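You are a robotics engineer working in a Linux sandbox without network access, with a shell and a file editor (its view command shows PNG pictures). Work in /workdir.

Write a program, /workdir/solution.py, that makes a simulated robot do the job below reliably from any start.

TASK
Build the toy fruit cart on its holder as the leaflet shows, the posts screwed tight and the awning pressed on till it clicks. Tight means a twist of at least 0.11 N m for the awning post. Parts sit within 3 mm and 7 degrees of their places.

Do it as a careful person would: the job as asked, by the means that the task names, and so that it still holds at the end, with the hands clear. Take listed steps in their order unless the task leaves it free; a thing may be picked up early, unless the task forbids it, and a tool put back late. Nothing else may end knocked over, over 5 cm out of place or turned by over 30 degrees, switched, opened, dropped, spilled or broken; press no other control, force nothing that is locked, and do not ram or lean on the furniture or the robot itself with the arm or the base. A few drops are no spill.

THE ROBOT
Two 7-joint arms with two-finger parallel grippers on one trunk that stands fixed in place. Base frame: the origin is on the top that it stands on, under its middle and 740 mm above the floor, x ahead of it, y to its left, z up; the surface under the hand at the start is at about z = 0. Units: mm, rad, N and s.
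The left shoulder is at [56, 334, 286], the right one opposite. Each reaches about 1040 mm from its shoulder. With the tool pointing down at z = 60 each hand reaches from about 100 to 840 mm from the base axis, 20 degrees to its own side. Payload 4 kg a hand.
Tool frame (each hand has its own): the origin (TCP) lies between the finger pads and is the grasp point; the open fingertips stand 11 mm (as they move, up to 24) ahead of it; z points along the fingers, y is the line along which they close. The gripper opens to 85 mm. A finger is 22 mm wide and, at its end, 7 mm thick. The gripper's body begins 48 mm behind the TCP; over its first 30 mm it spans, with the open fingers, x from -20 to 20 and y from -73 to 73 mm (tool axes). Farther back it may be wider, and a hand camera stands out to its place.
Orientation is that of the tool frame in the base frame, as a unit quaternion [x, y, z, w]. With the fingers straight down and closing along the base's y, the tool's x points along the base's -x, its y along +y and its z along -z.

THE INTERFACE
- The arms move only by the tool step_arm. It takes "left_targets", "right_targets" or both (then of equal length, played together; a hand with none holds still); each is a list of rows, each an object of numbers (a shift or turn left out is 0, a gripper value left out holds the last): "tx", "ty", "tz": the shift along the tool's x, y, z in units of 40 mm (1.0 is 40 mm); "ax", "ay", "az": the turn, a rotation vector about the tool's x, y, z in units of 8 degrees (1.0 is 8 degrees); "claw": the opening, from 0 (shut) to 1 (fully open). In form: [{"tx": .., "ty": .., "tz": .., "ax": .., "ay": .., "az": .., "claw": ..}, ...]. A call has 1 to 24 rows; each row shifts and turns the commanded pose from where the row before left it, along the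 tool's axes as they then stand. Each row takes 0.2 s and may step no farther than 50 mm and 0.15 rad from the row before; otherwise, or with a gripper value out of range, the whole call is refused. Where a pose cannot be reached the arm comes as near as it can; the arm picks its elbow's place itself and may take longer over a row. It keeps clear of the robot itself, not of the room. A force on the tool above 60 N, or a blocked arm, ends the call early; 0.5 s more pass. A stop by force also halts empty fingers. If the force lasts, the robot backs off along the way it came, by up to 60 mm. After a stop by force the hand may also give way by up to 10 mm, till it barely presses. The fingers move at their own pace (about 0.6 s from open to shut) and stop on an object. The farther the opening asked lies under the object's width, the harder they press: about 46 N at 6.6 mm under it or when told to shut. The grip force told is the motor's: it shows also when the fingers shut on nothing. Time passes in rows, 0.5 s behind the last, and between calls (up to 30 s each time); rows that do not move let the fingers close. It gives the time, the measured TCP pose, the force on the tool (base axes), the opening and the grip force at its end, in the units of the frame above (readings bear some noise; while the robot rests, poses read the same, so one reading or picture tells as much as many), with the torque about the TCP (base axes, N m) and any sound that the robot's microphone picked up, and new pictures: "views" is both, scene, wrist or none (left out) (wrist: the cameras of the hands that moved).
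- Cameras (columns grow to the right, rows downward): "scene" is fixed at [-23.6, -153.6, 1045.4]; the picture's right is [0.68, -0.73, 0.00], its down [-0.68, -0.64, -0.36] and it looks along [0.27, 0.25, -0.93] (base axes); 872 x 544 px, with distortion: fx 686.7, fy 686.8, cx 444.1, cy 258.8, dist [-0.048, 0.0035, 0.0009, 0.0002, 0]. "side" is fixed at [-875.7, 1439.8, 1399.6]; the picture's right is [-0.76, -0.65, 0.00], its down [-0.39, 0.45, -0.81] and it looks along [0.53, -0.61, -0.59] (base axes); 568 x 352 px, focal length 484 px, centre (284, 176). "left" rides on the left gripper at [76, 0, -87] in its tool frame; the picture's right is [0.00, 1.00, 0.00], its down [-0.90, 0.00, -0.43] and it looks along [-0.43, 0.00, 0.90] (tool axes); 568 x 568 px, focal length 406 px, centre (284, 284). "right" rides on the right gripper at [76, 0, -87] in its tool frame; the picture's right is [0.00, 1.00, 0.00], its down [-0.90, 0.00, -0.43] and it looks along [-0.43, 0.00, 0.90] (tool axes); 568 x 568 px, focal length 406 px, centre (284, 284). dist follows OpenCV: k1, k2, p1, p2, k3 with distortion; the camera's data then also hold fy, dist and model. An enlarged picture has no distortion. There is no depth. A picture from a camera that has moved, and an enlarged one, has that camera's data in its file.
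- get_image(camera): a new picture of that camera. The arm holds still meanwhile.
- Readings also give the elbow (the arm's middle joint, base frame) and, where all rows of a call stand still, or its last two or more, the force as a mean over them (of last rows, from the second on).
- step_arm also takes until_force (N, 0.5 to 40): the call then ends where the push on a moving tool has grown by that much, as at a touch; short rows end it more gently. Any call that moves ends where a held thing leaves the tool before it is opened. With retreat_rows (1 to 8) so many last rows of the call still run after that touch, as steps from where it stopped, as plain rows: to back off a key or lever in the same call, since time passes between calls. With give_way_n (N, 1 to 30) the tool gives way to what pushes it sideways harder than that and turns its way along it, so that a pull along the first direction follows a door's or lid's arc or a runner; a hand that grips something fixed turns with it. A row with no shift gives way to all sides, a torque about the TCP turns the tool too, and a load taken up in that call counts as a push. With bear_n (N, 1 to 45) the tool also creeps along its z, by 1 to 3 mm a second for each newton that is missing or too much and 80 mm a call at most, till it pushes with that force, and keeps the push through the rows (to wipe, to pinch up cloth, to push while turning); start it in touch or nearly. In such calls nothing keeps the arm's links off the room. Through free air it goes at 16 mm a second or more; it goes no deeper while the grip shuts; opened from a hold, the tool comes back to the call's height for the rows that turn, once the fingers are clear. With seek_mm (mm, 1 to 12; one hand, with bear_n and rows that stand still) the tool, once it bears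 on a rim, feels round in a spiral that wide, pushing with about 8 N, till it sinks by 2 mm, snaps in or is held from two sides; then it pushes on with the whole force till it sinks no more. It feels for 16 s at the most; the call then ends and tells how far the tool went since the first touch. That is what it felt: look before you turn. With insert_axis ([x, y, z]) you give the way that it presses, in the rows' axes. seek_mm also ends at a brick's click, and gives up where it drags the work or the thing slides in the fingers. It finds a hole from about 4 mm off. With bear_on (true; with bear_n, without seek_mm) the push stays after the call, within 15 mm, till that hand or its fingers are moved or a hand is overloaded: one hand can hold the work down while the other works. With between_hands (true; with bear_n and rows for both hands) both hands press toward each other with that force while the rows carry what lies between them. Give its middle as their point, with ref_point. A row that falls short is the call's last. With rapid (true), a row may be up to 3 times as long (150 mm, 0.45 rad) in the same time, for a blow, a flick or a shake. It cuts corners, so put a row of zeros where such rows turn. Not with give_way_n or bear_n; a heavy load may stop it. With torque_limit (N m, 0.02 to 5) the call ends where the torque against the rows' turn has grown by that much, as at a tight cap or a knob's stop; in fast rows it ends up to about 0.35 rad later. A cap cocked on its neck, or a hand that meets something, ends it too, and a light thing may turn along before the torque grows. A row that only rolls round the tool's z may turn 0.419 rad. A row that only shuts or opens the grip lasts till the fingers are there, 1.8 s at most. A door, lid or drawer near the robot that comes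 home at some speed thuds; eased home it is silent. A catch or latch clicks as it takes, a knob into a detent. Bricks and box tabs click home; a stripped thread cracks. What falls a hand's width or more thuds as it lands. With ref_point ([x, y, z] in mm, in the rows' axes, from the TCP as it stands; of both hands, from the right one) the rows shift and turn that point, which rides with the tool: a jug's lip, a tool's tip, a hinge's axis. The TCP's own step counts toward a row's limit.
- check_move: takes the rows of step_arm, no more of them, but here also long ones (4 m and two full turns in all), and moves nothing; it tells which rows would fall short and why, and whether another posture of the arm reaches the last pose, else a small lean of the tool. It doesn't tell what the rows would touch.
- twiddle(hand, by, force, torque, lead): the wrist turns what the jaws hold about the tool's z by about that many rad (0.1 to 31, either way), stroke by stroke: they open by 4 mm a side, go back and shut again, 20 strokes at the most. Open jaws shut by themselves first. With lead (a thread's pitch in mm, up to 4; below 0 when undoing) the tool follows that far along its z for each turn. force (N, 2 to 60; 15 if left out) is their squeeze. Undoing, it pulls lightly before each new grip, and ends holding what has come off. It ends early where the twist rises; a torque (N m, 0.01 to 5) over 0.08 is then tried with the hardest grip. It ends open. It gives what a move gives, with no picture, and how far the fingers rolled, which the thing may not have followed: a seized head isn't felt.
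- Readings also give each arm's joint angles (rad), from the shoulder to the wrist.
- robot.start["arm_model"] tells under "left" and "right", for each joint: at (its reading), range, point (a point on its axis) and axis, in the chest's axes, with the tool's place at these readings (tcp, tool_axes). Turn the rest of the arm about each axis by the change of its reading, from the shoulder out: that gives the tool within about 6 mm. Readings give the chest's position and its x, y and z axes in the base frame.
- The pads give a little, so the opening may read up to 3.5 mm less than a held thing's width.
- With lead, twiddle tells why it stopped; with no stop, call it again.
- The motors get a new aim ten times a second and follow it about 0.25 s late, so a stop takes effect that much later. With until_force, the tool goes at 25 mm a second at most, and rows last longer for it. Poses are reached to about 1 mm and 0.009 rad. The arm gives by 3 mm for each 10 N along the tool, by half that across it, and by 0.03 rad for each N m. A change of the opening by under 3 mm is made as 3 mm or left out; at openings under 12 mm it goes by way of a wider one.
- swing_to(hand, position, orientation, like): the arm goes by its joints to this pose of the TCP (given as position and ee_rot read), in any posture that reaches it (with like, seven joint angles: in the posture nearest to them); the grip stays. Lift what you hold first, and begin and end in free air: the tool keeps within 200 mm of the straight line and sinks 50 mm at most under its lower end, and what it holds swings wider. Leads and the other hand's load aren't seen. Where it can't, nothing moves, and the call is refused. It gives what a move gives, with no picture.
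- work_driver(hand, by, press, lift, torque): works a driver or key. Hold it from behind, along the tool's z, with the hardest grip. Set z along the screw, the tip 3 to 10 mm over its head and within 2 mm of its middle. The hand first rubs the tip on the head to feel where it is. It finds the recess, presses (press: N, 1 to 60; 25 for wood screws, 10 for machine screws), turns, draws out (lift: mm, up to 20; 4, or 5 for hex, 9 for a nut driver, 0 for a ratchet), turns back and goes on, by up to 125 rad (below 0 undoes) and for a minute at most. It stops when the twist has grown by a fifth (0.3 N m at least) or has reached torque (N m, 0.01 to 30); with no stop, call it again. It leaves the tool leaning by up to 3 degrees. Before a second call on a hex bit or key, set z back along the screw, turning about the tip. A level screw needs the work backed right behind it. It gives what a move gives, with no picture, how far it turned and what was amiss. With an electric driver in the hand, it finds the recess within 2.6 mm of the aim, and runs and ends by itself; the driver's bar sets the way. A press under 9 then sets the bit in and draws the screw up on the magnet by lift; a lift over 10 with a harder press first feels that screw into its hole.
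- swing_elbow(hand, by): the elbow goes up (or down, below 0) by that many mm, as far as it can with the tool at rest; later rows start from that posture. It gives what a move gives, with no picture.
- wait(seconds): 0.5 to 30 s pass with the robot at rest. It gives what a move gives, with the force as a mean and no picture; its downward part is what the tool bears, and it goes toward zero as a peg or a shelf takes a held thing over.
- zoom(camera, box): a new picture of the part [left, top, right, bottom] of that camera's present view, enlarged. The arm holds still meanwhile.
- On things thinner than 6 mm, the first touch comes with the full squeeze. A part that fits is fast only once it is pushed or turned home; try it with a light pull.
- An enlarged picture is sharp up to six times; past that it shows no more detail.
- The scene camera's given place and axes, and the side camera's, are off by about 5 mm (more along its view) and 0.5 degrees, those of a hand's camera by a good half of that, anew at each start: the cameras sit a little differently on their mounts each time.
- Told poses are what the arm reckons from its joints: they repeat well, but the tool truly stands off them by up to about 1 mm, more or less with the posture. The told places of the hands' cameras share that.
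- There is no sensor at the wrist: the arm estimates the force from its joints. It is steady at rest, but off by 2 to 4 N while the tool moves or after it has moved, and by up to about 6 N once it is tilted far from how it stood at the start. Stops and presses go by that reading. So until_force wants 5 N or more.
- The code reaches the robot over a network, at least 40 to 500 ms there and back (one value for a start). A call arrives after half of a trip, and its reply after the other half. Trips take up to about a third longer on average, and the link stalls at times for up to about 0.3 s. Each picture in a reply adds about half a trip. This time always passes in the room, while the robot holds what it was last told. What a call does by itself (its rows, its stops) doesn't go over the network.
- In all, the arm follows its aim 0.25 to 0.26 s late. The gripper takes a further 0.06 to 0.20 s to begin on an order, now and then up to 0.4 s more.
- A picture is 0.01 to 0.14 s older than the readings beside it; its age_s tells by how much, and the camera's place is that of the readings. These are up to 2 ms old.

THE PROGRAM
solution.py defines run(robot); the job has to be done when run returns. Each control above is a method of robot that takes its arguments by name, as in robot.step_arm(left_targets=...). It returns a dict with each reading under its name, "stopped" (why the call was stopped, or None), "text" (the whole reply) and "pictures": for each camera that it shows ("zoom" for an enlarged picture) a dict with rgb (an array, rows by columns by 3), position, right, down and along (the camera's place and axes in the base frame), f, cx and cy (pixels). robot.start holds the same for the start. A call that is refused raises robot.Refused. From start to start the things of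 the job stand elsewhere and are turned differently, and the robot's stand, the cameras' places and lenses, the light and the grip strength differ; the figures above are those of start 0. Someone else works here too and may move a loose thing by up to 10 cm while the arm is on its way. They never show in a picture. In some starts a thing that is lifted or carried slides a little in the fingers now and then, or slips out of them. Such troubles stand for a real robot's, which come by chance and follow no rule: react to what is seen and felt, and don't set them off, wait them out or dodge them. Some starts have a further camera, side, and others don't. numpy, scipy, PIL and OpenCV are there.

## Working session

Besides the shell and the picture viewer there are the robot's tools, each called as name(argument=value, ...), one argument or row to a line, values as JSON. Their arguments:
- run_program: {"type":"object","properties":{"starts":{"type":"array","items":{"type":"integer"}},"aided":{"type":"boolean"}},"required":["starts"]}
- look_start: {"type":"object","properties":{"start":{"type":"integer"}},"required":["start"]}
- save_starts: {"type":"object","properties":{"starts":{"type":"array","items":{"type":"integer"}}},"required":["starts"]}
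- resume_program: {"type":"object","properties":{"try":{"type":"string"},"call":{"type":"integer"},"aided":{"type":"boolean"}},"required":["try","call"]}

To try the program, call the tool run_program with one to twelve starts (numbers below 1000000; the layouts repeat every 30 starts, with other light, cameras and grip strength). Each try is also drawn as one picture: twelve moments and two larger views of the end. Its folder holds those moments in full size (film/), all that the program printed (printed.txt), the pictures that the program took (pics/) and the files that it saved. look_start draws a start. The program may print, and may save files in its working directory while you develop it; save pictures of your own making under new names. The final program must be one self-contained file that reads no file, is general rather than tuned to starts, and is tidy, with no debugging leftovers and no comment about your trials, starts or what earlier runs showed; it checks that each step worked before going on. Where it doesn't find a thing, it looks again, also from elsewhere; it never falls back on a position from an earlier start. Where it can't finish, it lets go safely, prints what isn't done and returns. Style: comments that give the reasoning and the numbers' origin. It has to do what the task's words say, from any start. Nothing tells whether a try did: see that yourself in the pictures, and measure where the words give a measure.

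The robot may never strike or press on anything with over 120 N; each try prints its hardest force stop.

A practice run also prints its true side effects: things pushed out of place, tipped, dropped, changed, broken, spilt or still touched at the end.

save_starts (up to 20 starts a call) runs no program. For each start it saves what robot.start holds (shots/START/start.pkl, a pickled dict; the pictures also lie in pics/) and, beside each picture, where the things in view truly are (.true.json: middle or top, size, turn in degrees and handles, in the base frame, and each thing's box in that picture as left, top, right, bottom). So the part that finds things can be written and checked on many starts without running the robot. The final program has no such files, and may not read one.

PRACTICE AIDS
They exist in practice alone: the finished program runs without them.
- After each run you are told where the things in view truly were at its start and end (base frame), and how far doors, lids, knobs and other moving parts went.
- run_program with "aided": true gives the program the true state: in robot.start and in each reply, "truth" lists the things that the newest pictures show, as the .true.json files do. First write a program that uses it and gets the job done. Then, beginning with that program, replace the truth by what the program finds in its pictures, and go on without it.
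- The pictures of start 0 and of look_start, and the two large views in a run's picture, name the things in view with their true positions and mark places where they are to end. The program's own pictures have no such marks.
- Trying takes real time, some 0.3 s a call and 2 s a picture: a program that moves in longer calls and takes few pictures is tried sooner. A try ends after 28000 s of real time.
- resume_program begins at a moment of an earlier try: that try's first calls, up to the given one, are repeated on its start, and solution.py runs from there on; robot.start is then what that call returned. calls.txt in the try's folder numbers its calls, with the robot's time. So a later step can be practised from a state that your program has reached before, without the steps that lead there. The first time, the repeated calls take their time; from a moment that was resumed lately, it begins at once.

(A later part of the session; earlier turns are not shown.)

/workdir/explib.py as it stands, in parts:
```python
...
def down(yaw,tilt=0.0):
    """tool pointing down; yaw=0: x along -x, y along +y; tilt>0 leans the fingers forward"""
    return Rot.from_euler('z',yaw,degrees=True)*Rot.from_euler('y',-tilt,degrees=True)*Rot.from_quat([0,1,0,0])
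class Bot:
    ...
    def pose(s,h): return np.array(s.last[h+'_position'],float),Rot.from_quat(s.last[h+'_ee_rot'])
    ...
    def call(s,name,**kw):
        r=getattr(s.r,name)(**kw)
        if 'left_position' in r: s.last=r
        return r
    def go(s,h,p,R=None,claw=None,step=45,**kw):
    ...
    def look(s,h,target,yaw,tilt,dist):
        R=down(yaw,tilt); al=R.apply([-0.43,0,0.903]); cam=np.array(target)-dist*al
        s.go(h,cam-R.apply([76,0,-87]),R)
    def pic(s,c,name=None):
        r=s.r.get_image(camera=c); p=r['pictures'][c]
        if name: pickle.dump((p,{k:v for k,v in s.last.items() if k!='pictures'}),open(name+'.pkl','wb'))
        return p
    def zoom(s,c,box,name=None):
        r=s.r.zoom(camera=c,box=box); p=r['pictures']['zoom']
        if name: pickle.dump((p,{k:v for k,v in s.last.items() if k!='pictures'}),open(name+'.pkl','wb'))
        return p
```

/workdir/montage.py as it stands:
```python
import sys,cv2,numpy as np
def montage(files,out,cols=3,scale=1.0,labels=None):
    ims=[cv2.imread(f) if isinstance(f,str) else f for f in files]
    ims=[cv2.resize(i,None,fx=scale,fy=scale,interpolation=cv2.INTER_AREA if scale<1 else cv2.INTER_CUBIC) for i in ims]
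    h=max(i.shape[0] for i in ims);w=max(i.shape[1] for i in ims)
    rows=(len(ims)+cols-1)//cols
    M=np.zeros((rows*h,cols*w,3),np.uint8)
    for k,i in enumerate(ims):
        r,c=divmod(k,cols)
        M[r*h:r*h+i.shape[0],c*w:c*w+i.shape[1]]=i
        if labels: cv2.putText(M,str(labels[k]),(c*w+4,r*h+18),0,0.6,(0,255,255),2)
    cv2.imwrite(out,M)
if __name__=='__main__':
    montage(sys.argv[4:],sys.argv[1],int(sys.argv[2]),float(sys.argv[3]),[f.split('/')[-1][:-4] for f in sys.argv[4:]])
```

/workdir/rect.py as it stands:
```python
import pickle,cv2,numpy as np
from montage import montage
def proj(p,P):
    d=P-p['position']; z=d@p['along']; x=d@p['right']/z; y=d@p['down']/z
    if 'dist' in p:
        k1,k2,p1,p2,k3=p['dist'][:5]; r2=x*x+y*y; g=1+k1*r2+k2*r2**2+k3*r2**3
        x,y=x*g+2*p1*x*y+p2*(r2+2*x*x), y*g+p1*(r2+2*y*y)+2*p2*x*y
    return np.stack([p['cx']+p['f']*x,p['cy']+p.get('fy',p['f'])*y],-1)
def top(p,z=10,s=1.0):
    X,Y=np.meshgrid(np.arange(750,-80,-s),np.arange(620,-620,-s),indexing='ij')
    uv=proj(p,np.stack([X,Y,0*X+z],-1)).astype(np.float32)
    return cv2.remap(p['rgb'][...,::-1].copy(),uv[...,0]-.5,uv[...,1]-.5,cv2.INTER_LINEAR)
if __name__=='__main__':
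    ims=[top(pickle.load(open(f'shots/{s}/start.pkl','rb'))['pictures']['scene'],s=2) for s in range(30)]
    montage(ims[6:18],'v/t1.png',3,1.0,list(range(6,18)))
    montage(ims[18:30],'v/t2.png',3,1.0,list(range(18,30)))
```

```bash
cd /workdir; head -85 runs/006_start0/printed.txt | grep -v -E "^(left|chest|right_)" | cut -c1-125; python3 -c "
import pickle,numpy as np
from montage import *
def L(n): return pickle.load(open(f'runs/006_start0/{n}.pkl','rb'))[0]['rgb'][::-1,::-1,::-1].copy()
N=['g0_85','g90_85','g90_44','own58','own14','own0']
montage([L(n) for n in N],'v/a.png',3,1,N)
"
```

```text
right -> [ 300. -200.  150.] err [-0.3 -0.2  0.4] [ 0.   -0.11  0.  ] F [0.5, -0.2, -0.4] w 85.2 t 1.8
wait [300.0, -199.9, 150.4] [0.0, 1.0, 0.0, 0.0] F [0.4, -0.2, -0.5] w 85.2 0.1 t 3.1 None
wait [300.0, -199.9, 150.5] [0.0, 1.0, 0.0, 0.0] F [0.6, -0.2, -0.4] w 85.2 0.1 t 4.4 None
wait [299.9, -199.9, 150.5] [0.0, 1.0, 0.0, 0.0] F [0.4, -0.2, -0.4] w 85.2 0.1 t 5.7 None
zero [300.0, -199.9, 150.5] [0.0, 1.0, 0.0, 0.0] F [0.6, -0.2, -0.5] w 85.2 0.1 t 6.7 None
zero [300.0, -199.9, 150.5] [0.0, 1.0, 0.0, 0.0] F [0.5, -0.2, -0.4] w 85.2 0.0 t 7.7 None
ty 0.3 [300.0, -199.9, 150.5] [0.0, 1.0, 0.0, 0.0] F [0.5, -0.2, -0.5] w 85.2 0.1 t 8.7 None
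ty 0.3 [300.0, -199.9, 150.5] [0.0, 1.0, 0.0, 0.0] F [0.3, -0.2, -0.4] w 85.2 0.0 t 9.7 None
ty 0.3 [299.8, -199.1, 150.3] [-0.001, 1.0, 0.0, 0.0] F [2.5, -0.2, -0.7] w 85.2 0.0 t 10.7 None
ty 0.3 [299.9, -199.2, 150.4] [0.0, 1.0, 0.0, 0.0] F [2.7, 0.1, -0.6] w 85.2 0.1 t 11.7 None
ty -0.3 [299.9, -199.2, 150.3] [0.0, 1.0, 0.0, 0.0] F [2.6, -0.1, -0.6] w 85.2 0.1 t 12.7 None
ty -0.3 [299.9, -199.2, 150.4] [0.0, 1.0, 0.0, 0.0] F [2.5, -0.1, -0.6] w 85.2 0.1 t 13.7 None
ty -0.3 [299.9, -199.2, 150.3] [0.0, 1.0, 0.0, 0.0] F [2.6, 0.0, -0.7] w 85.2 0.0 t 14.6 None
ty -0.3 [299.9, -199.2, 150.3] [0.0, 1.0, 0.0, 0.0] F [2.6, 0.0, -0.6] w 85.2 0.0 t 15.6 None
ty 2 [299.9, -197.8, 150.4] [0.0, 1.0, 0.0, 0.0] F [2.7, -0.4, -0.1] w 85.2 0.0 t 16.6 None
ty -2 [299.8, -200.0, 150.3] [0.0, 1.0, 0.0, 0.0] F [0.6, 0.7, 0.7] w 85.2 0.1 t 17.6 None
ty 10 [299.5, -189.8, 150.1] [0.0, 1.0, 0.0, 0.0] F [1.9, -0.5, 0.8] w 85.2 0.0 t 18.6 None
ty -10 [300.1, -199.8, 150.3] [0.0, 1.0, 0.001, 0.0] F [0.5, -1.0, -0.3] w 85.2 0.2 t 19.6 None
ty 40 [300.1, -159.2, 149.9] [0.0, 1.0, -0.002, 0.0] F [-1.3, -0.3, 0.9] w 85.2 0.0 t 20.6 None
ty -40 [299.3, -200.5, 150.0] [0.0, 1.0, 0.002, 0.0] F [1.3, 0.7, -0.1] w 85.2 0.1 t 21.6 None
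az 0.3 [299.5, -200.0, 149.8] [0.0, 1.0, 0.0, 0.0] F [1.6, 0.0, -0.7] w 85.2 0.1 t 22.6 None
az 0.3 [299.5, -200.0, 149.8] [0.004, 1.0, 0.0, 0.0] F [1.4, 0.2, 0.2] w 85.2 0.0 t 23.6 None
az 0.3 [299.5, -200.0, 149.8] [0.009, 1.0, 0.0, 0.0] F [0.3, -0.9, 0.5] w 85.2 0.0 t 24.6 None
az -0.3 [299.6, -200.1, 149.8] [0.004, 1.0, 0.0, 0.0] F [0.9, 0.2, 1.0] w 85.2 0.1 t 25.6 None
az -0.3 [299.5, -200.1, 149.8] [0.004, 1.0, 0.0, 0.0] F [1.0, 0.4, 1.0] w 85.2 0.1 t 26.6 None
az -0.3 [299.6, -200.1, 149.8] [0.0, 1.0, 0.0, 0.0] F [-0.4, -0.4, 0.4] w 85.2 0.0 t 27.6 None
right -> [ 300. -200.   35.] err [-0.5 -0.4 -0.1] [0.   0.11 0.  ] F [1.4, 0.2, 0.7] w 85.2 t 29.1
touch 85 [300.5, -199.9, 11.3] [0.0, 1.0, 0.0, 0.0] F [1.4, 0.0, 0.0] w 85.2 0.1 t 36.3 None
touch 85 [300.9, -199.8, 10.8] [0.0, 1.0, 0.0, 0.0] F [1.4, -0.5, 1.7] w 85.2 0.2 t 37.6 stopped in row 3 (right hand): the f
clock: 37.6
right joints allow a turn about the tool's z of: [6.283, -1.745]
stopped in row 3 (right hand): the force on the tool changed by as much as was asked; the commanded pose now lies on the row'
  wait [300.8, -199.8, 10.9] [0.0, 1.0, 0.0, 0.0] F [1.3, -0.4, 1.3] w 85.2 0.1 t 38.9 None
  up1 [300.7, -199.8, 12.1] [0.0, 1.0, 0.0, 0.0] F [0.8, -0.8, 0.9] w 85.2 0.0 t 39.9 None
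  up1 [299.8, -200.4, 12.9] [0.0, 1.0, 0.0, 0.0] F [-1.0, -0.3, 0.9] w 85.2 0.1 t 40.9 None
right -> [ 300. -200.   60.] err [0.8 0.2 0.2] [ 0.   -0.11  0.  ] F [1.0, -0.8, -0.6] w 85.2 t 42.1
right -> [ 300. -200.   35.] err [-1.5  0.1 -0.1] [ 0.    0.11 -0.11] F [1.0, -0.4, 0.0] w 60.0 t 43.1
touch 60 [299.3, -199.5, 18.9] [0.0, 1.0, 0.0, 0.0] F [0.4, 0.2, -0.3] w 60.4 0.1 t 49.1 stopped in row 19 (right hand): the 
  wait [299.3, -199.5, 18.9] [0.0, 1.0, 0.0, 0.0] F [0.3, 0.3, -0.2] w 60.4 0.0 t 50.4 None
  up1 [299.4, -199.6, 20.0] [0.0, 1.0, 0.0, 0.001] F [1.1, 1.4, -0.5] w 60.0 0.1 t 51.4 None
  up1 [299.5, -199.6, 20.8] [0.0, 1.0, 0.0, 0.001] F [-0.1, 1.1, 0.4] w 60.0 0.0 t 52.4 None
right -> [ 300. -200.   60.] err [-0.2  0.1  0.4] [0.   0.23 0.  ] F [-0.2, 0.2, 0.6] w 60.0 t 53.4
right -> [ 300. -200.   35.] err [ 0.  -0.6 -0.3] [ 0.    0.   -0.11] F [0.6, -1.7, 0.7] w 44.0 t 54.9
touch 44 [299.9, -199.7, 21.9] [0.001, 1.0, 0.0, 0.0] F [0.9, 0.5, -0.1] w 44.0 0.0 t 59.9 stopped in row 14 (right hand): th
  wait [300.1, -199.7, 21.9] [0.001, 1.0, 0.0, 0.0] F [1.0, 0.4, 0.1] w 44.0 0.1 t 61.2 None
  up1 [300.9, -200.6, 23.0] [0.001, 1.0, 0.0, 0.0] F [1.4, 0.1, -0.6] w 44.0 0.0 t 62.2 None
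  up1 [300.7, -200.6, 24.0] [0.001, 1.0, 0.0, 0.0] F [0.2, -0.5, 0.5] w 44.0 0.0 t 63.2 None
right -> [ 300. -200.   60.] err [-0.3  0.5 -0.2] [ 0.   -0.11  0.  ] F [1.5, -2.4, 0.8] w 44.0 t 64.2
right -> [ 300. -200.   35.] err [ 0.1 -0.5  0.1] [ 0.    0.   -0.11] F [0.8, -0.7, 0.9] w 20.1 t 65.7
touch 20 [299.8, -200.1, 24.1] [0.001, 1.0, 0.0, 0.0] F [1.6, 0.3, 1.0] w 20.1 0.1 t 70.7 stopped in row 14 (right hand): the
  wait [299.8, -200.0, 24.1] [0.001, 1.0, 0.0, 0.0] F [1.4, 0.4, 0.7] w 20.1 0.1 t 72.0 None
  up1 [299.6, -199.9, 25.4] [0.001, 1.0, 0.0, 0.0] F [1.7, -1.0, 0.0] w 20.1 0.2 t 73.0 None
  up1 [299.8, -200.0, 26.2] [0.001, 1.0, 0.0, 0.0] F [1.5, -0.6, 0.6] w 20.1 0.1 t 74.0 None
right -> [ 300. -200.   60.] err [ 0.5 -0.6 -0.5] [-0.11 -0.11  0.23] F [0.3, -1.5, 0.6] w 20.1 t 75.0
right -> [ 300. -200.   35.] err [-0.5  0.3  0.6] [ 0.    0.34 -0.23] F [1.3, -1.9, -0.2] w 0.0 t 76.5
touch 0 [299.7, -198.9, 23.9] [0.002, 1.0, 0.0, -0.003] F [0.1, -0.9, 0.8] w 0.0 34.7 t 81.4 stopped in row 13 (right hand): 
  wait [299.7, -199.0, 23.9] [0.002, 1.0, 0.0, -0.003] F [0.3, -1.0, 0.6] w 0.0 34.7 t 82.7 None
  up1 [299.8, -199.3, 25.1] [0.002, 1.0, 0.0, -0.003] F [0.1, -0.7, 1.0] w 0.0 35.1 t 83.7 None
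  up1 [299.7, -199.2, 25.9] [0.002, 1.0, 0.0, -0.003] F [-0.3, -0.1, 0.0] w 0.0 34.3 t 84.6 None
right -> [ 300. -200.   60.] err [-0.3 -0.6  0.5] [ 0.23 -0.23  0.34] F [1.4, -0.4, 0.0] w 0.0 t 85.6
{'stopped': None, 'text': 'right hand would fall short: row 3 (row 3: joint 4, 7 at its end (1 is at the shoulder); short by 
right -> [ 330. -130.  200.] err [-0.1  0.8 -0.8] [ 0.    0.23 -0.23] F [1.1, -0.1, 0.7] w 84.8 t 87.5
right -> [ 330. -130.  200.] err [-0.3  1.   0.4] [ 0.    0.11 -0.11] F [1.6, -0.7, -1.0] w 84.8 t 92.2
right -> [ 330. -130.  200.] err [0.8 0.  0.5] [0.08 0.08 0.  ] F [0.2, 1.6, 0.7] w 84.8 t 97.6
right -> [ 330. -130.  200.] err [-0.6 -0.1  0.7] [0.08 0.08 0.  ] F [0.2, -0.7, -0.7] w 58.0 t 101.8
right -> [ 330. -130.  200.] err [ 0.   0.3 -0.4] [0.08 0.08 0.  ] F [0.2, -0.7, 0.1] w 44.0 t 106.0
```

View /workdir/v/a.png

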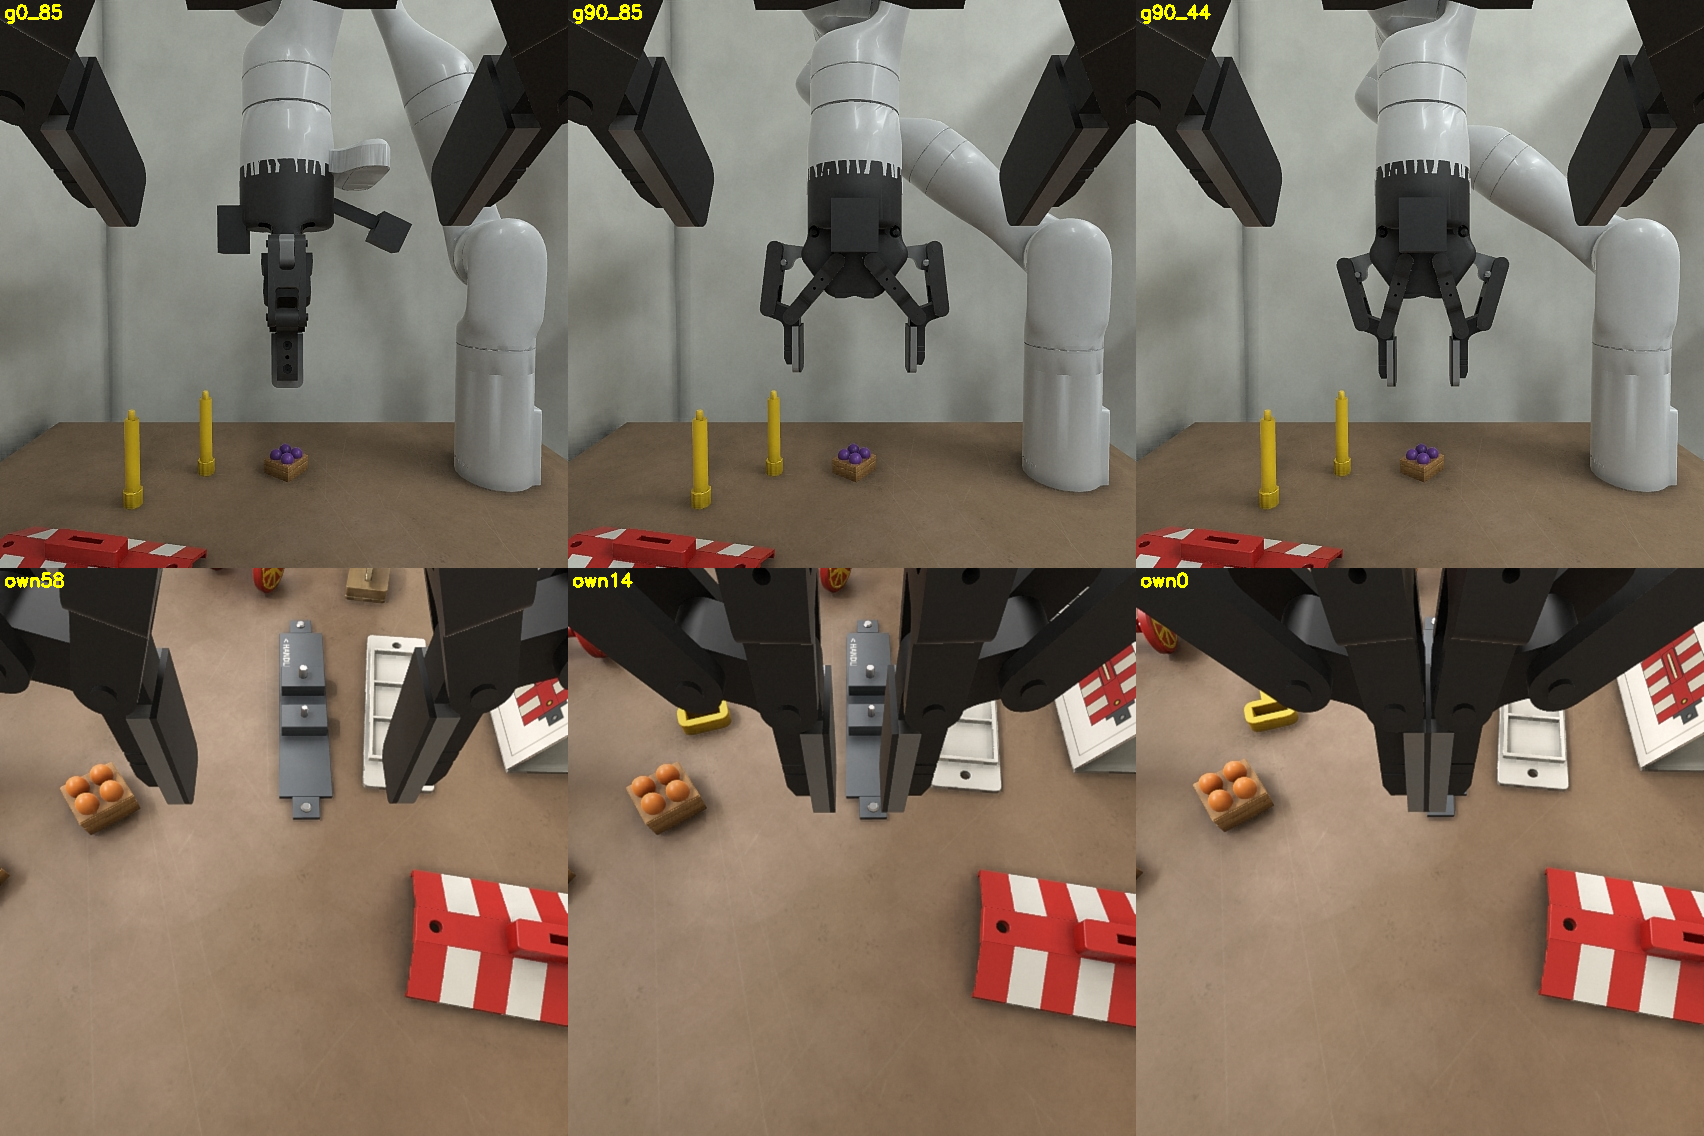

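```bash
cd /workdir; cat > grid.py <<'E'
import pickle,cv2,numpy as np
from rect import proj
from montage import montage
def plane(p,o,ex,ey,xr,yr,s,g=10,lab=20):
    """picture on the plane o + a ex + b ey; a grows right, b grows up"""
    A,B=np.meshgrid(np.arange(xr[0],xr[1],1/s),np.arange(yr[1],yr[0],-1/s))
    uv=proj(p,np.array(o,float)+A[...,None]*np.array(ex,float)+B[...,None]*np.array(ey,float)).astype(np.float32)
    im=cv2.remap(p['rgb'][...,::-1].copy(),uv[...,0]-.5,uv[...,1]-.5,cv2.INTER_CUBIC)
    ov=im.copy()
    for a in range(int(np.ceil(xr[0]/g))*g,int(xr[1]),g):
        u=int(round((a-xr[0])*s)); cv2.line(ov,(u,0),(u,9999),(0,255,0) if a else (255,255,0),1)
        if a%lab==0: cv2.putText(im,str(a),(u+1,im.shape[0]-4),0,.4,(0,255,255),1);cv2.putText(ov,str(a),(u+1,im.shape[0]-4),0,.4,(0,255,255),1)
    for b in range(int(np.ceil(yr[0]/g))*g,int(yr[1]),g):
        v=int(round((yr[1]-b)*s)); cv2.line(ov,(0,v),(9999,v),(0,255,0) if b else (255,255,0),1)
        if b%lab==0: cv2.putText(im,str(b),(1,v-1),0,.4,(0,255,255),1);cv2.putText(ov,str(b),(1,v-1),0,.4,(0,255,255),1)
    return cv2.addWeighted(im,.7,ov,.3,0)
E
python3 -c "
from grid import *
ims=[]
for n in ['g0_85','g90_85','g90_44','g90_14']:
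    p,r=pickle.load(open(f'runs/006_start0/{n}.pkl','rb'))
    p['rgb']=(255*(p['rgb']/255.)**.6).astype(np.uint8)
    ims.append(plane(p,r['right_position'],[-1,0,0],[0,0,1],(-85,110),(-35,200),2.3))
montage(ims,'v/a.png',4)
"
```

```text
(no output)
```

View /workdir/v/a.png

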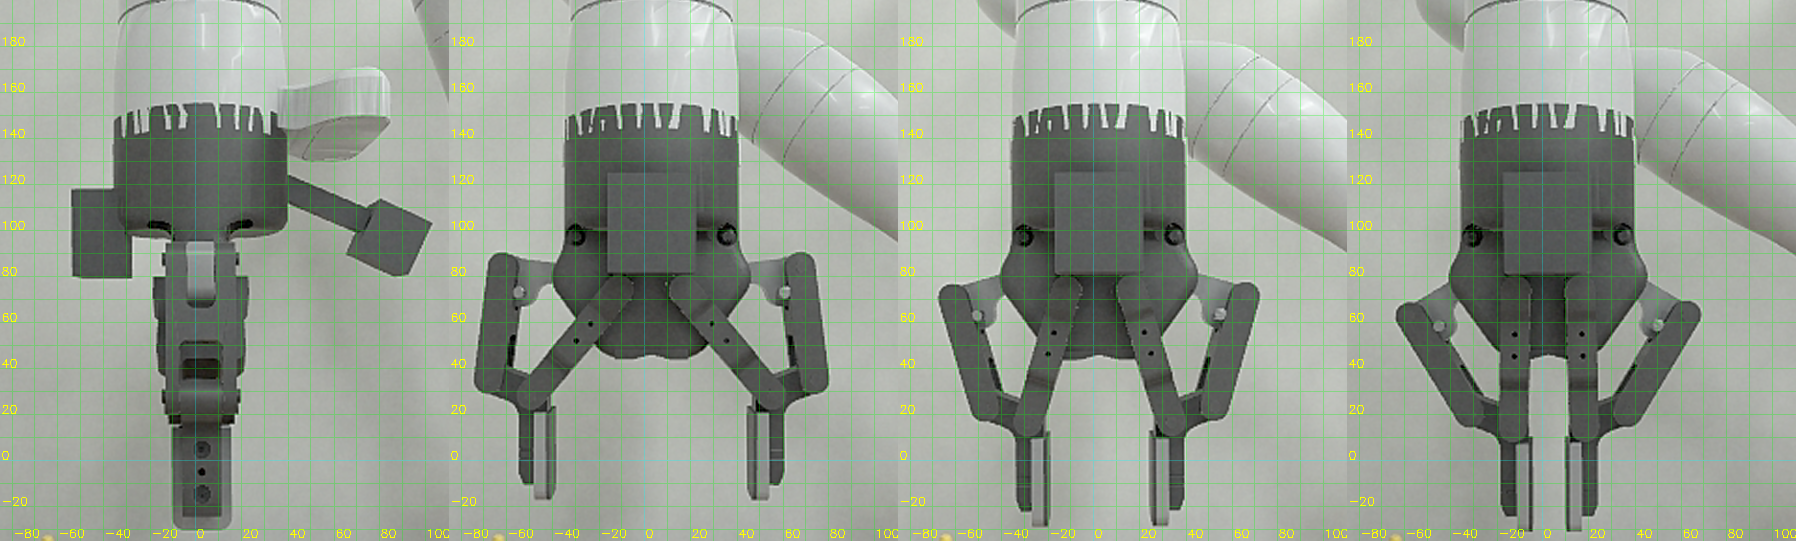

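```bash
cd /workdir; cat > m1.py <<'E'
from grid import *
def P(n,o,yaw,z,xr,yr,s,g=10,lab=20):
    p,r=pickle.load(open(f'runs/005_start0/{n}.pkl','rb')); a=np.radians(yaw)
    p=dict(p); p['position']=p['position']+np.array([0,0,0])
    return plane(p,[o[0],o[1],z],[np.cos(a),np.sin(a),0],[-np.sin(a),np.cos(a),0],xr,yr,s,g,lab)
ims=[P('chassis_a',(228,403),-174,4,(-100,100),(-36,36),4.6),P('chassis_a',(228,403),-174,22,(-100,100),(-36,36),4.6),
P('deck_a',(432,80),-96,4,(-100,100),(-36,36),4.6),P('deck_a',(432,80),-96,10,(-100,100),(-36,36),4.6),
P('holder_a',(335,80),-90,4,(-125,125),(-40,40),3.7),P('holder_a',(335,80),-90,15,(-125,125),(-40,40),3.7),
P('awning_a',(506,-148),-10,22,(-100,100),(-36,36),4.6),P('handle_a',(187,94),107,16,(-60,60),(-23,23),7.2,5,10)]
montage(ims,'v/a.png',2)
E
python3 m1.py
```

```text
(no output)
```

View /workdir/v/a.png

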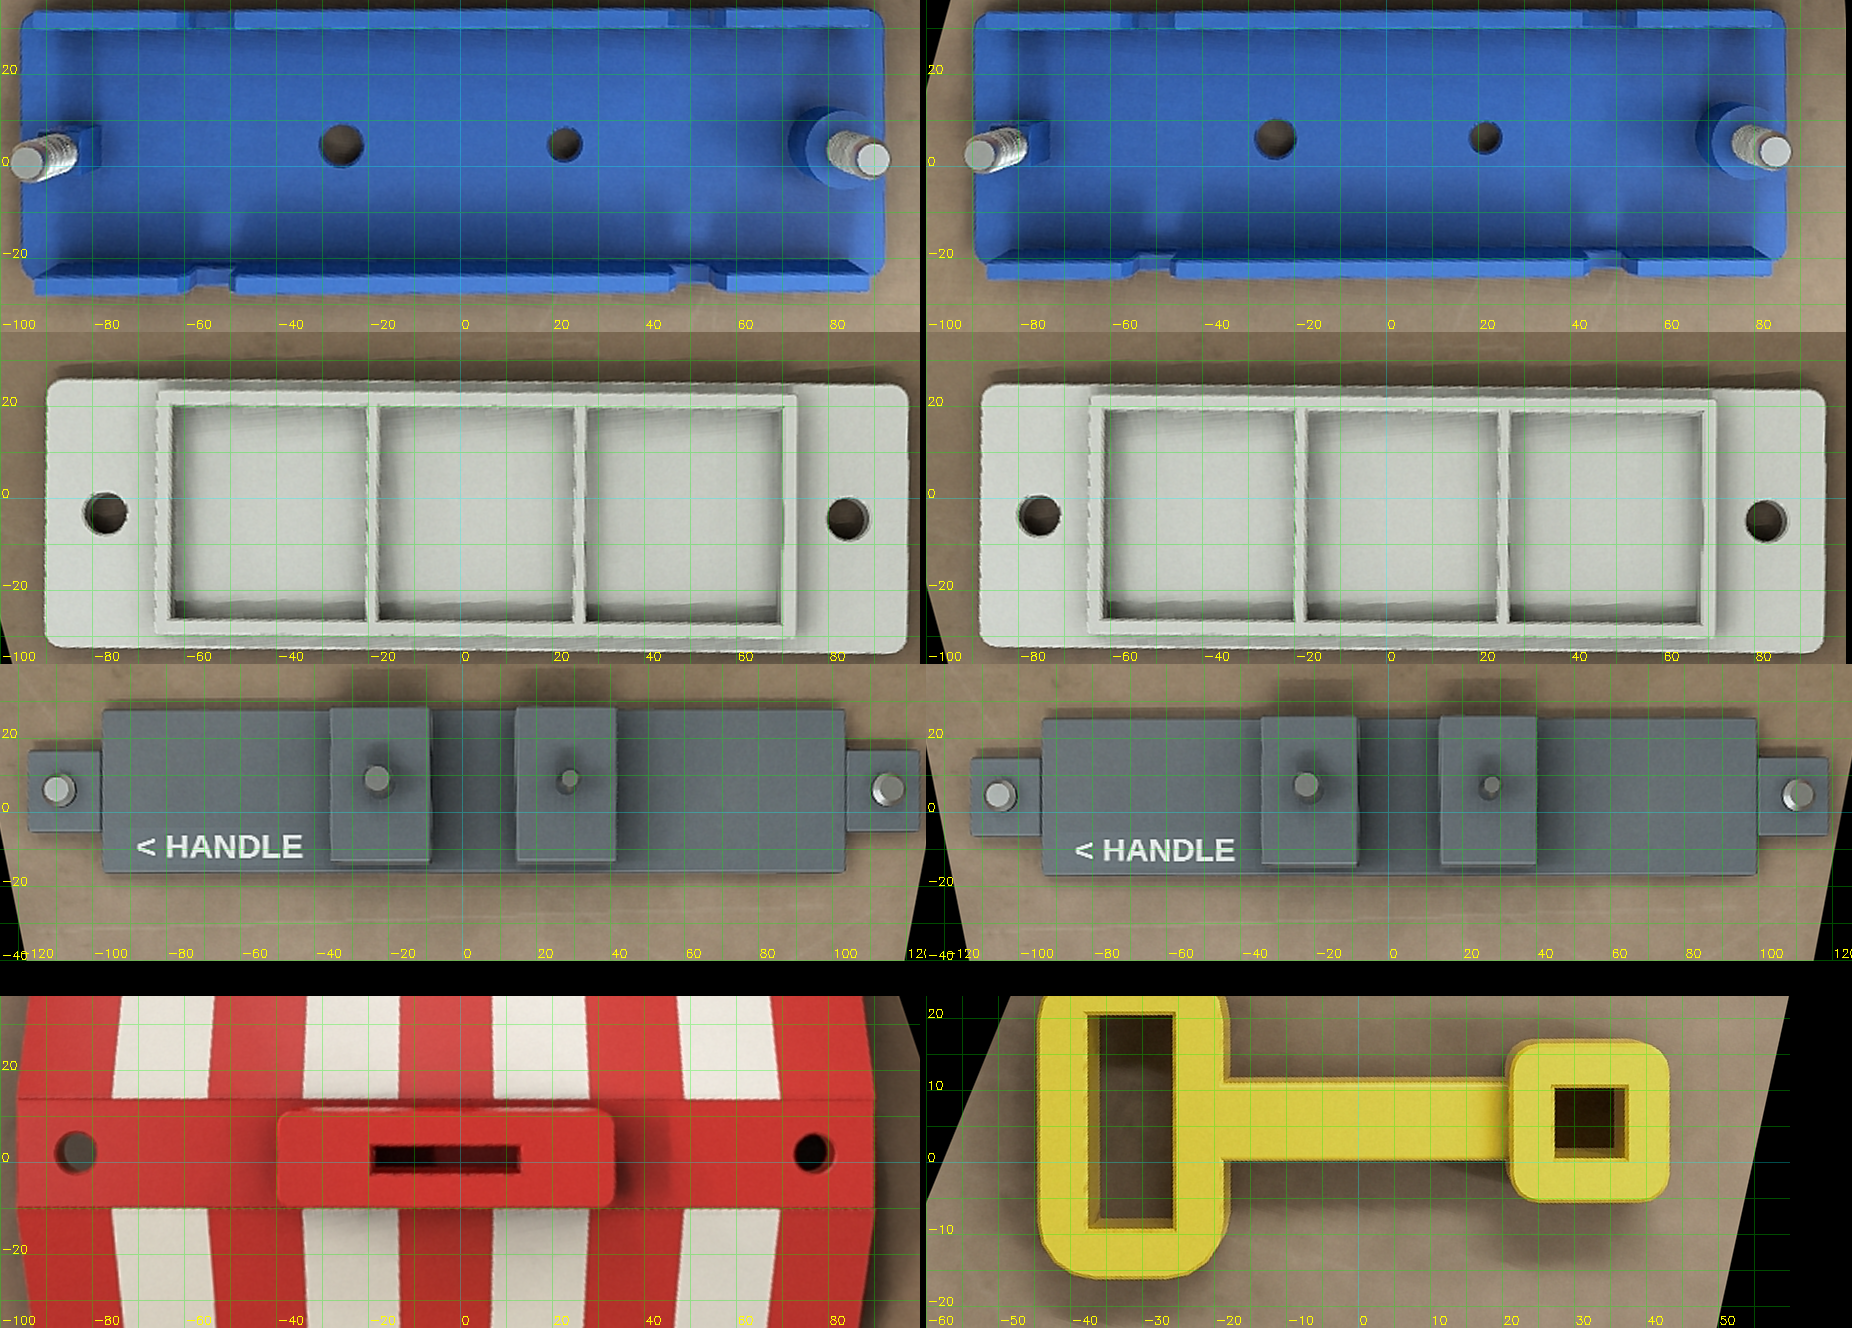

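```bash
cd /workdir; cat > e5.py <<'E'
def T(w): return math.sqrt(57**2-(w/2-6.5)**2)-33
def zoom_at(b,h,P,half,name):
    p,R=b.pose(h); cam=p+R.apply([76,0,-87]); d=R.inv().apply(np.array(P)-cam)
    z=d@[-0.43,0,0.903]; u=284+405.7*d[1]/z; v=284+405.7*(d@[-0.903,0,-0.43])/z; r=405.7*half/z
    r=min(r,283); u=min(max(u,r),568-r); v=min(max(v,r),568-r)
    return b.zoom(h,[int(u-r),int(v-r),int(u+r),int(v+r)],name)
def settle(b,h,p,R):
    b.go(h,p,R)
def run(robot):
    b=Bot(robot)
    def job(h,name,xy,yaw,w,tip,half,cz,op=None):
        o='left' if h=='right' else 'right'; s=1 if h=='left' else -1
        b.go(o,[330,-s*260,300],down(0))
        op=op or w+14; z=tip+T(w)
        b.go(h,[*xy,220],down(yaw),claw=op)
        b.go(h,[*xy,z+75],down(yaw)); b.pic(h,name+'_pre')
        b.go(h,[*xy,z],down(yaw),step=15)
        b.call('step_arm',**{h+'_targets':[{'claw':0.}]*2},views='none'); print(name,'grip',b.last[h+'_gripper_width'],b.last[h+'_gripper_force'],b.last[h+'_position'])
        b.go(h,[*xy,220],down(yaw),step=25); b.pic(h,name+'_hand')
        C=np.array([330,s*60,260.])
        b.go(h,C,down(0))
        mid=C+[0,0,cz-z]
        b.look(o,mid+[0,0,35],s*90,66,290)
        for k,y in enumerate([0,-s*45,-s*90]):
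            b.go(h,C,down(y)); zoom_at(b,o,mid,half,f'{name}_s{k}')
        b.go(o,[330,-s*260,300],down(0))
        b.go(h,[*xy,220],down(yaw)); b.go(h,[*xy,z+.5],down(yaw),step=20)
        b.call('step_arm',**{h+'_targets':[{'claw':op/85}]*2},views='none')
        b.go(h,[*xy,220],down(yaw))
    job('left','chassis',(228,403),6,57,7,100,20)
    job('left','wheel',(283,280),54,12,15,48,25)
    job('left','handle',(187-3,94+10),-73,11,4,55,8)
    job('left','deck',(432,80),-96,58,1,100,5)
    job('left','sign',(422,265),-101,5,29,42,25)
    job('right','awning',(506,-148),-10,20,25,100,18)
    job('right','post',(438,-332),0,17,72,65,55)
    job('right','punnet',(331,-336),-38,44,9,36,15)
    b.go('right',[330,-300,300],down(0))
    for k,(yaw,tilt) in enumerate([(-90,45),(-45,40),(-130,35)]):
        b.go('left',[330,250,250],down(yaw)); b.look('left',[342,80,10],yaw,tilt,290); zoom_at(b,'left',[342,80,10],80 if k==0 else 110,f'holder_s{k}')
E
cat explib.py e5.py > solution.py
```

```text
(no output)
```

run_program(
  starts=[0],
)

```text
start 0: the program ran to its end; ended at 309 s after 178 calls; force stops 2, the hardest at 67 N; side effects: none; picture: runs/007_start0/film.png
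truly, at the start (base frame, mm): cart chassis middle [228.0, 403.0, 21.0], turned -174.0 degrees; wheel set middle [283.0, 280.0, 25.0], turned 54.0 degrees; wheel set middle [43.0, 156.0, 25.0], turned 93.0 degrees; pull handle middle [187.0, 94.0, 8.0], turned 107.0 degrees; cart deck middle [432.0, 80.0, 5.0], turned -96.0 degrees; purple fruit punnet middle [331.0, -336.0, 15.0], turned -38.0 degrees; orange fruit punnet middle [181.0, -25.0, 15.0], turned -55.0 degrees; green fruit punnet middle [92.0, -95.0, 15.0], turned -32.0 degrees; fruit sign middle [422.0, 265.0, 25.0], turned -101.0 degrees; awning post middle [508.0, -259.0, 55.0], turned -105.0 degrees; awning post middle [438.0, -332.0, 55.0], turned -93.0 degrees; striped awning middle [506.0, -148.0, 18.0], turned -10.0 degrees; sign rest middle [422.0, 265.0, 7.0], turned -101.0 degrees; leaflet middle [616.0, 213.0, 133.0], turned -91.0 degrees; wheel rest middle [425.0, 380.0, 15.0], turned -90.0 degrees
truly, at the end (base frame, mm): cart chassis middle [228.0, 403.0, 21.0], turned -174.0 degrees; wheel set middle [280.0, 284.0, 25.0], turned 54.0 degrees; wheel set middle [43.0, 156.0, 25.0], turned 93.0 degrees; pull handle middle [187.0, 96.0, 8.0], turned 107.0 degrees; cart deck middle [432.0, 80.0, 5.0], turned -96.0 degrees; purple fruit punnet middle [332.0, -336.0, 15.0], turned -38.0 degrees; orange fruit punnet middle [181.0, -25.0, 15.0], turned -55.0 degrees; green fruit punnet middle [92.0, -95.0, 15.0], turned -32.0 degrees; fruit sign middle [422.0, 265.0, 25.0], turned -101.0 degrees; awning post middle [508.0, -259.0, 55.0], turned -105.0 degrees; awning post middle [436.0, -331.0, 55.0], turned -94.0 degrees; striped awning middle [504.0, -148.0, 18.0], turned -10.0 degrees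; sign rest middle [422.0, 265.0, 7.0], turned -101.0 degrees; wheel rest middle [425.0, 380.0, 15.0], turned -90.0 degrees; leaflet middle [616.0, 213.0, 133.0], turned -91.0 degrees
8. -332.  220.] err [ 1.6 -0.3  0.8] [-0.23 -0.34  0.34] F [-0.2, 1.8, -0.1] w 16.0 t 249.5
right -> [ 438.  -332.    96.5] err [-1.3  1.3 -0.4] [ 0.    0.46 -0.23] F [0.3, -0.6, 2.6] w 16.0 t 251.7
right -> [ 438. -332.  220.] err [-0.8 -0.4  0.8] [ 0.11 -0.34  0.11] F [-0.5, 0.1, -0.5] w 31.3 t 254.5
left -> [330. 260. 300.] err [-0.2 -0.1 -0.2] [ 0.11 -0.34  0.34] F [1.5, 1.5, 1.4] w 18.9 t 255.5
right -> [ 331. -336.  220.] err [0.2 0.9 0.4] [ 0.07 -0.15 -0.07] F [2.1, 0.1, -0.6] w 58.5 t 257.5
right -> [ 331.  -336.   105.9] err [-0.7 -0.6 -0.3] [-0.22  0.07  0.08] F [-0.3, -1.1, -0.1] w 58.5 t 259.2
right -> [ 331.  -336.    30.9] err [-0.1  0.   0.6] [-0.07  0.15 -0.07] F [0.5, 0.4, 0.3] w 58.5 t 261.4
punnet grip 44.0 45.7 [330.8, -335.9, 31.3]
right -> [ 331. -336.  220.] err [-0.2  0.2  0. ] [-0.11  0.04 -0.07] F [0.8, -0.6, 0.0] w 44.0 t 265.4
right -> [330. -60. 260.] err [ 0.8 -1.2  1.8] [-0.11  0.    0.11] F [0.8, -0.5, 1.1] w 44.0 t 268.8
left -> [330.  119.6 305.8] err [-0.2  0.2 -1.3] [-0.1   0.02 -0.11] F [1.2, -0.7, 0.9] w 18.9 t 272.4
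right -> [330. -60. 260.] err [-0.5  0.3 -1. ] [0.34 0.34 0.11] F [-0.8, 0.1, 0.4] w 44.0 t 274.1
right -> [330. -60. 260.] err [0.1 0.3 0.5] [-0.23 -0.34 -0.33] F [-1.5, -1.0, -0.7] w 44.0 t 276.7
right -> [330. -60. 260.] err [0.2 0.  0.2] [ 0.16 -0.    0.16] F [-0.1, -0.9, -0.6] w 44.0 t 279.1
left -> [330. 260. 300.] err [0.5 0.2 0.6] [-0.11 -0.11  0.11] F [-0.8, -1.5, 0.5] w 18.9 t 283.2
right -> [ 331. -336.  220.] err [-0.1  0.   0.6] [0.   0.   0.08] F [0.1, -0.9, 0.9] w 44.0 t 287.2
right -> [ 331.  -336.    31.4] err [ 0.6  0.2 -0.2] [0.   0.   0.19] F [0.9, 0.4, 0.6] w 44.0 t 289.9
right -> [ 331. -336.  220.] err [-0.9  0.3  0.6] [ 0.07  0.22 -0.17] F [-0.6, 0.9, -0.1] w 57.6 t 293.1
right -> [ 330. -300.  300.] err [ 0.8  0.3 -0.5] [-0.11 -0.11  0.34] F [0.2, -0.7, -1.0] w 57.6 t 294.9
left -> [330. 250. 250.] err [-0.4  0.8 -0.1] [ 0.24 -0.08 -0.4 ] F [-0.8, 0.9, -0.7] w 18.9 t 298.1
left -> [342.  238.1  99.2] err [-4.1  1.  29.9] [8.59 0.19 0.45] F [-1.0, -1.7, 1.7] w 18.9 t 300.0
left -> [330. 250. 250.] err [ 0.2 -1.   1.4] [ 0.11 -0.04  0.08] F [-0.6, 0.2, -0.5] w 18.9 t 302.8
left -> [236.1 185.9 112.7] err [45.1 31.4 67. ] [14.   13.78  0.16] F [0.5, 0.0, 0.2] w 18.9 t 304.3
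left -> [330. 250. 250.] err [-11.5  -8.2 -18.1] [-5.42 -0.11 20.42] F [-0.8, 0.9, 1.4] w 18.9 t 307.3
left -> [432.1 187.4 125.3] err [-113.8   54.4  105.5] [ 25.17 -17.5   20.79] F [1.4, 0.5, 1.2] w 18.9 t 308.3
```

```bash
cd /workdir; grep -E -B1 -A1 "stopped" runs/007_start0/printed.txt | cut -c1-260; grep grip runs/007_start0/printed.txt; python3 -c "
import pickle,numpy as np
from montage import *
def L(n): return pickle.load(open(f'runs/007_start0/{n}.pkl','rb'))[0]['rgb'][::-1,::-1,::-1].copy()
N=[a+'_hand' for a in ['chassis','wheel','handle','deck','sign','awning','post','punnet']]
montage([L(n) for n in N],'v/a.png',4,.7,N)
N=['chassis_s0','chassis_s2','wheel_s2','handle_s0','deck_s0','sign_s0','awning_s0','awning_s2','post_s0','punnet_s0','holder_s0','holder_s1']
montage([L(n) for n in N],'v/b.png',4,.8,N)
"
```

```text
left -> [330.  60. 260.] err [-0.2 -1.  -1.5] [0.46 0.34 0.11] F [-1.3, -0.3, -2.7] w 0.0 t 13.8
stopped stopped in row 12 (right hand): the arm was blocked (upper arm on something outside); the commanded pose is now the measured one
right -> [ 330.  -119.6  315.1] err [  0.4 -22.9  -5.4] [-12.96  12.36 -19.18] F [-0.2, -2.2, 3.3] w 85.2 t 19.5
--
left -> [283. 280. 114.] err [-0.7  0.3  0.3] [-0.1  -0.05 -0.36] F [-1.4, -1.6, 0.7] w 26.0 t 42.0
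stopped stopped in row 6 (left hand): the force on the tool passed its limit at 67 N (the readings are from after the stop); the commanded pose is now the measured one
left -> [283. 280.  39.] err [ 1.3  0.  15.8] [-0.31  0.1   0.16] F [-2.1, 0.0, 6.7] w 23.6 t 45.0
--
left -> [283. 280. 220.] err [ 0.6  0.7 -0.5] [-0.05  0.1  -0.25] F [-2.3, 0.0, -0.3] w 0.0 t 68.0
stopped stopped in row 10 (left hand): the force on the tool passed its limit at 67 N (the readings are from after the stop); the commanded pose is now the measured one
left -> [283.  280.   39.5] err [ 0.1  0.1 15.2] [-0.26 -0.    0.1 ] F [-1.1, -0.4, 5.0] w 0.0 t 71.4
chassis grip 0.0 37.1 [231.3, 403.8, 114.6]
wheel grip 0.0 37.6 [284.0, 279.4, 56.3]
handle grip 11.2 45.9 [184.6, 103.4, 28.1]
deck grip 0.0 35.4 [430.3, 82.7, 90.3]
sign grip 0.0 36.2 [421.8, 135.7, 162.0]
awning grip 19.6 45.7 [506.3, -148.4, 49.7]
post grip 16.0 45.9 [437.9, -331.8, 96.3]
punnet grip 44.0 45.7 [330.8, -335.9, 31.3]
```

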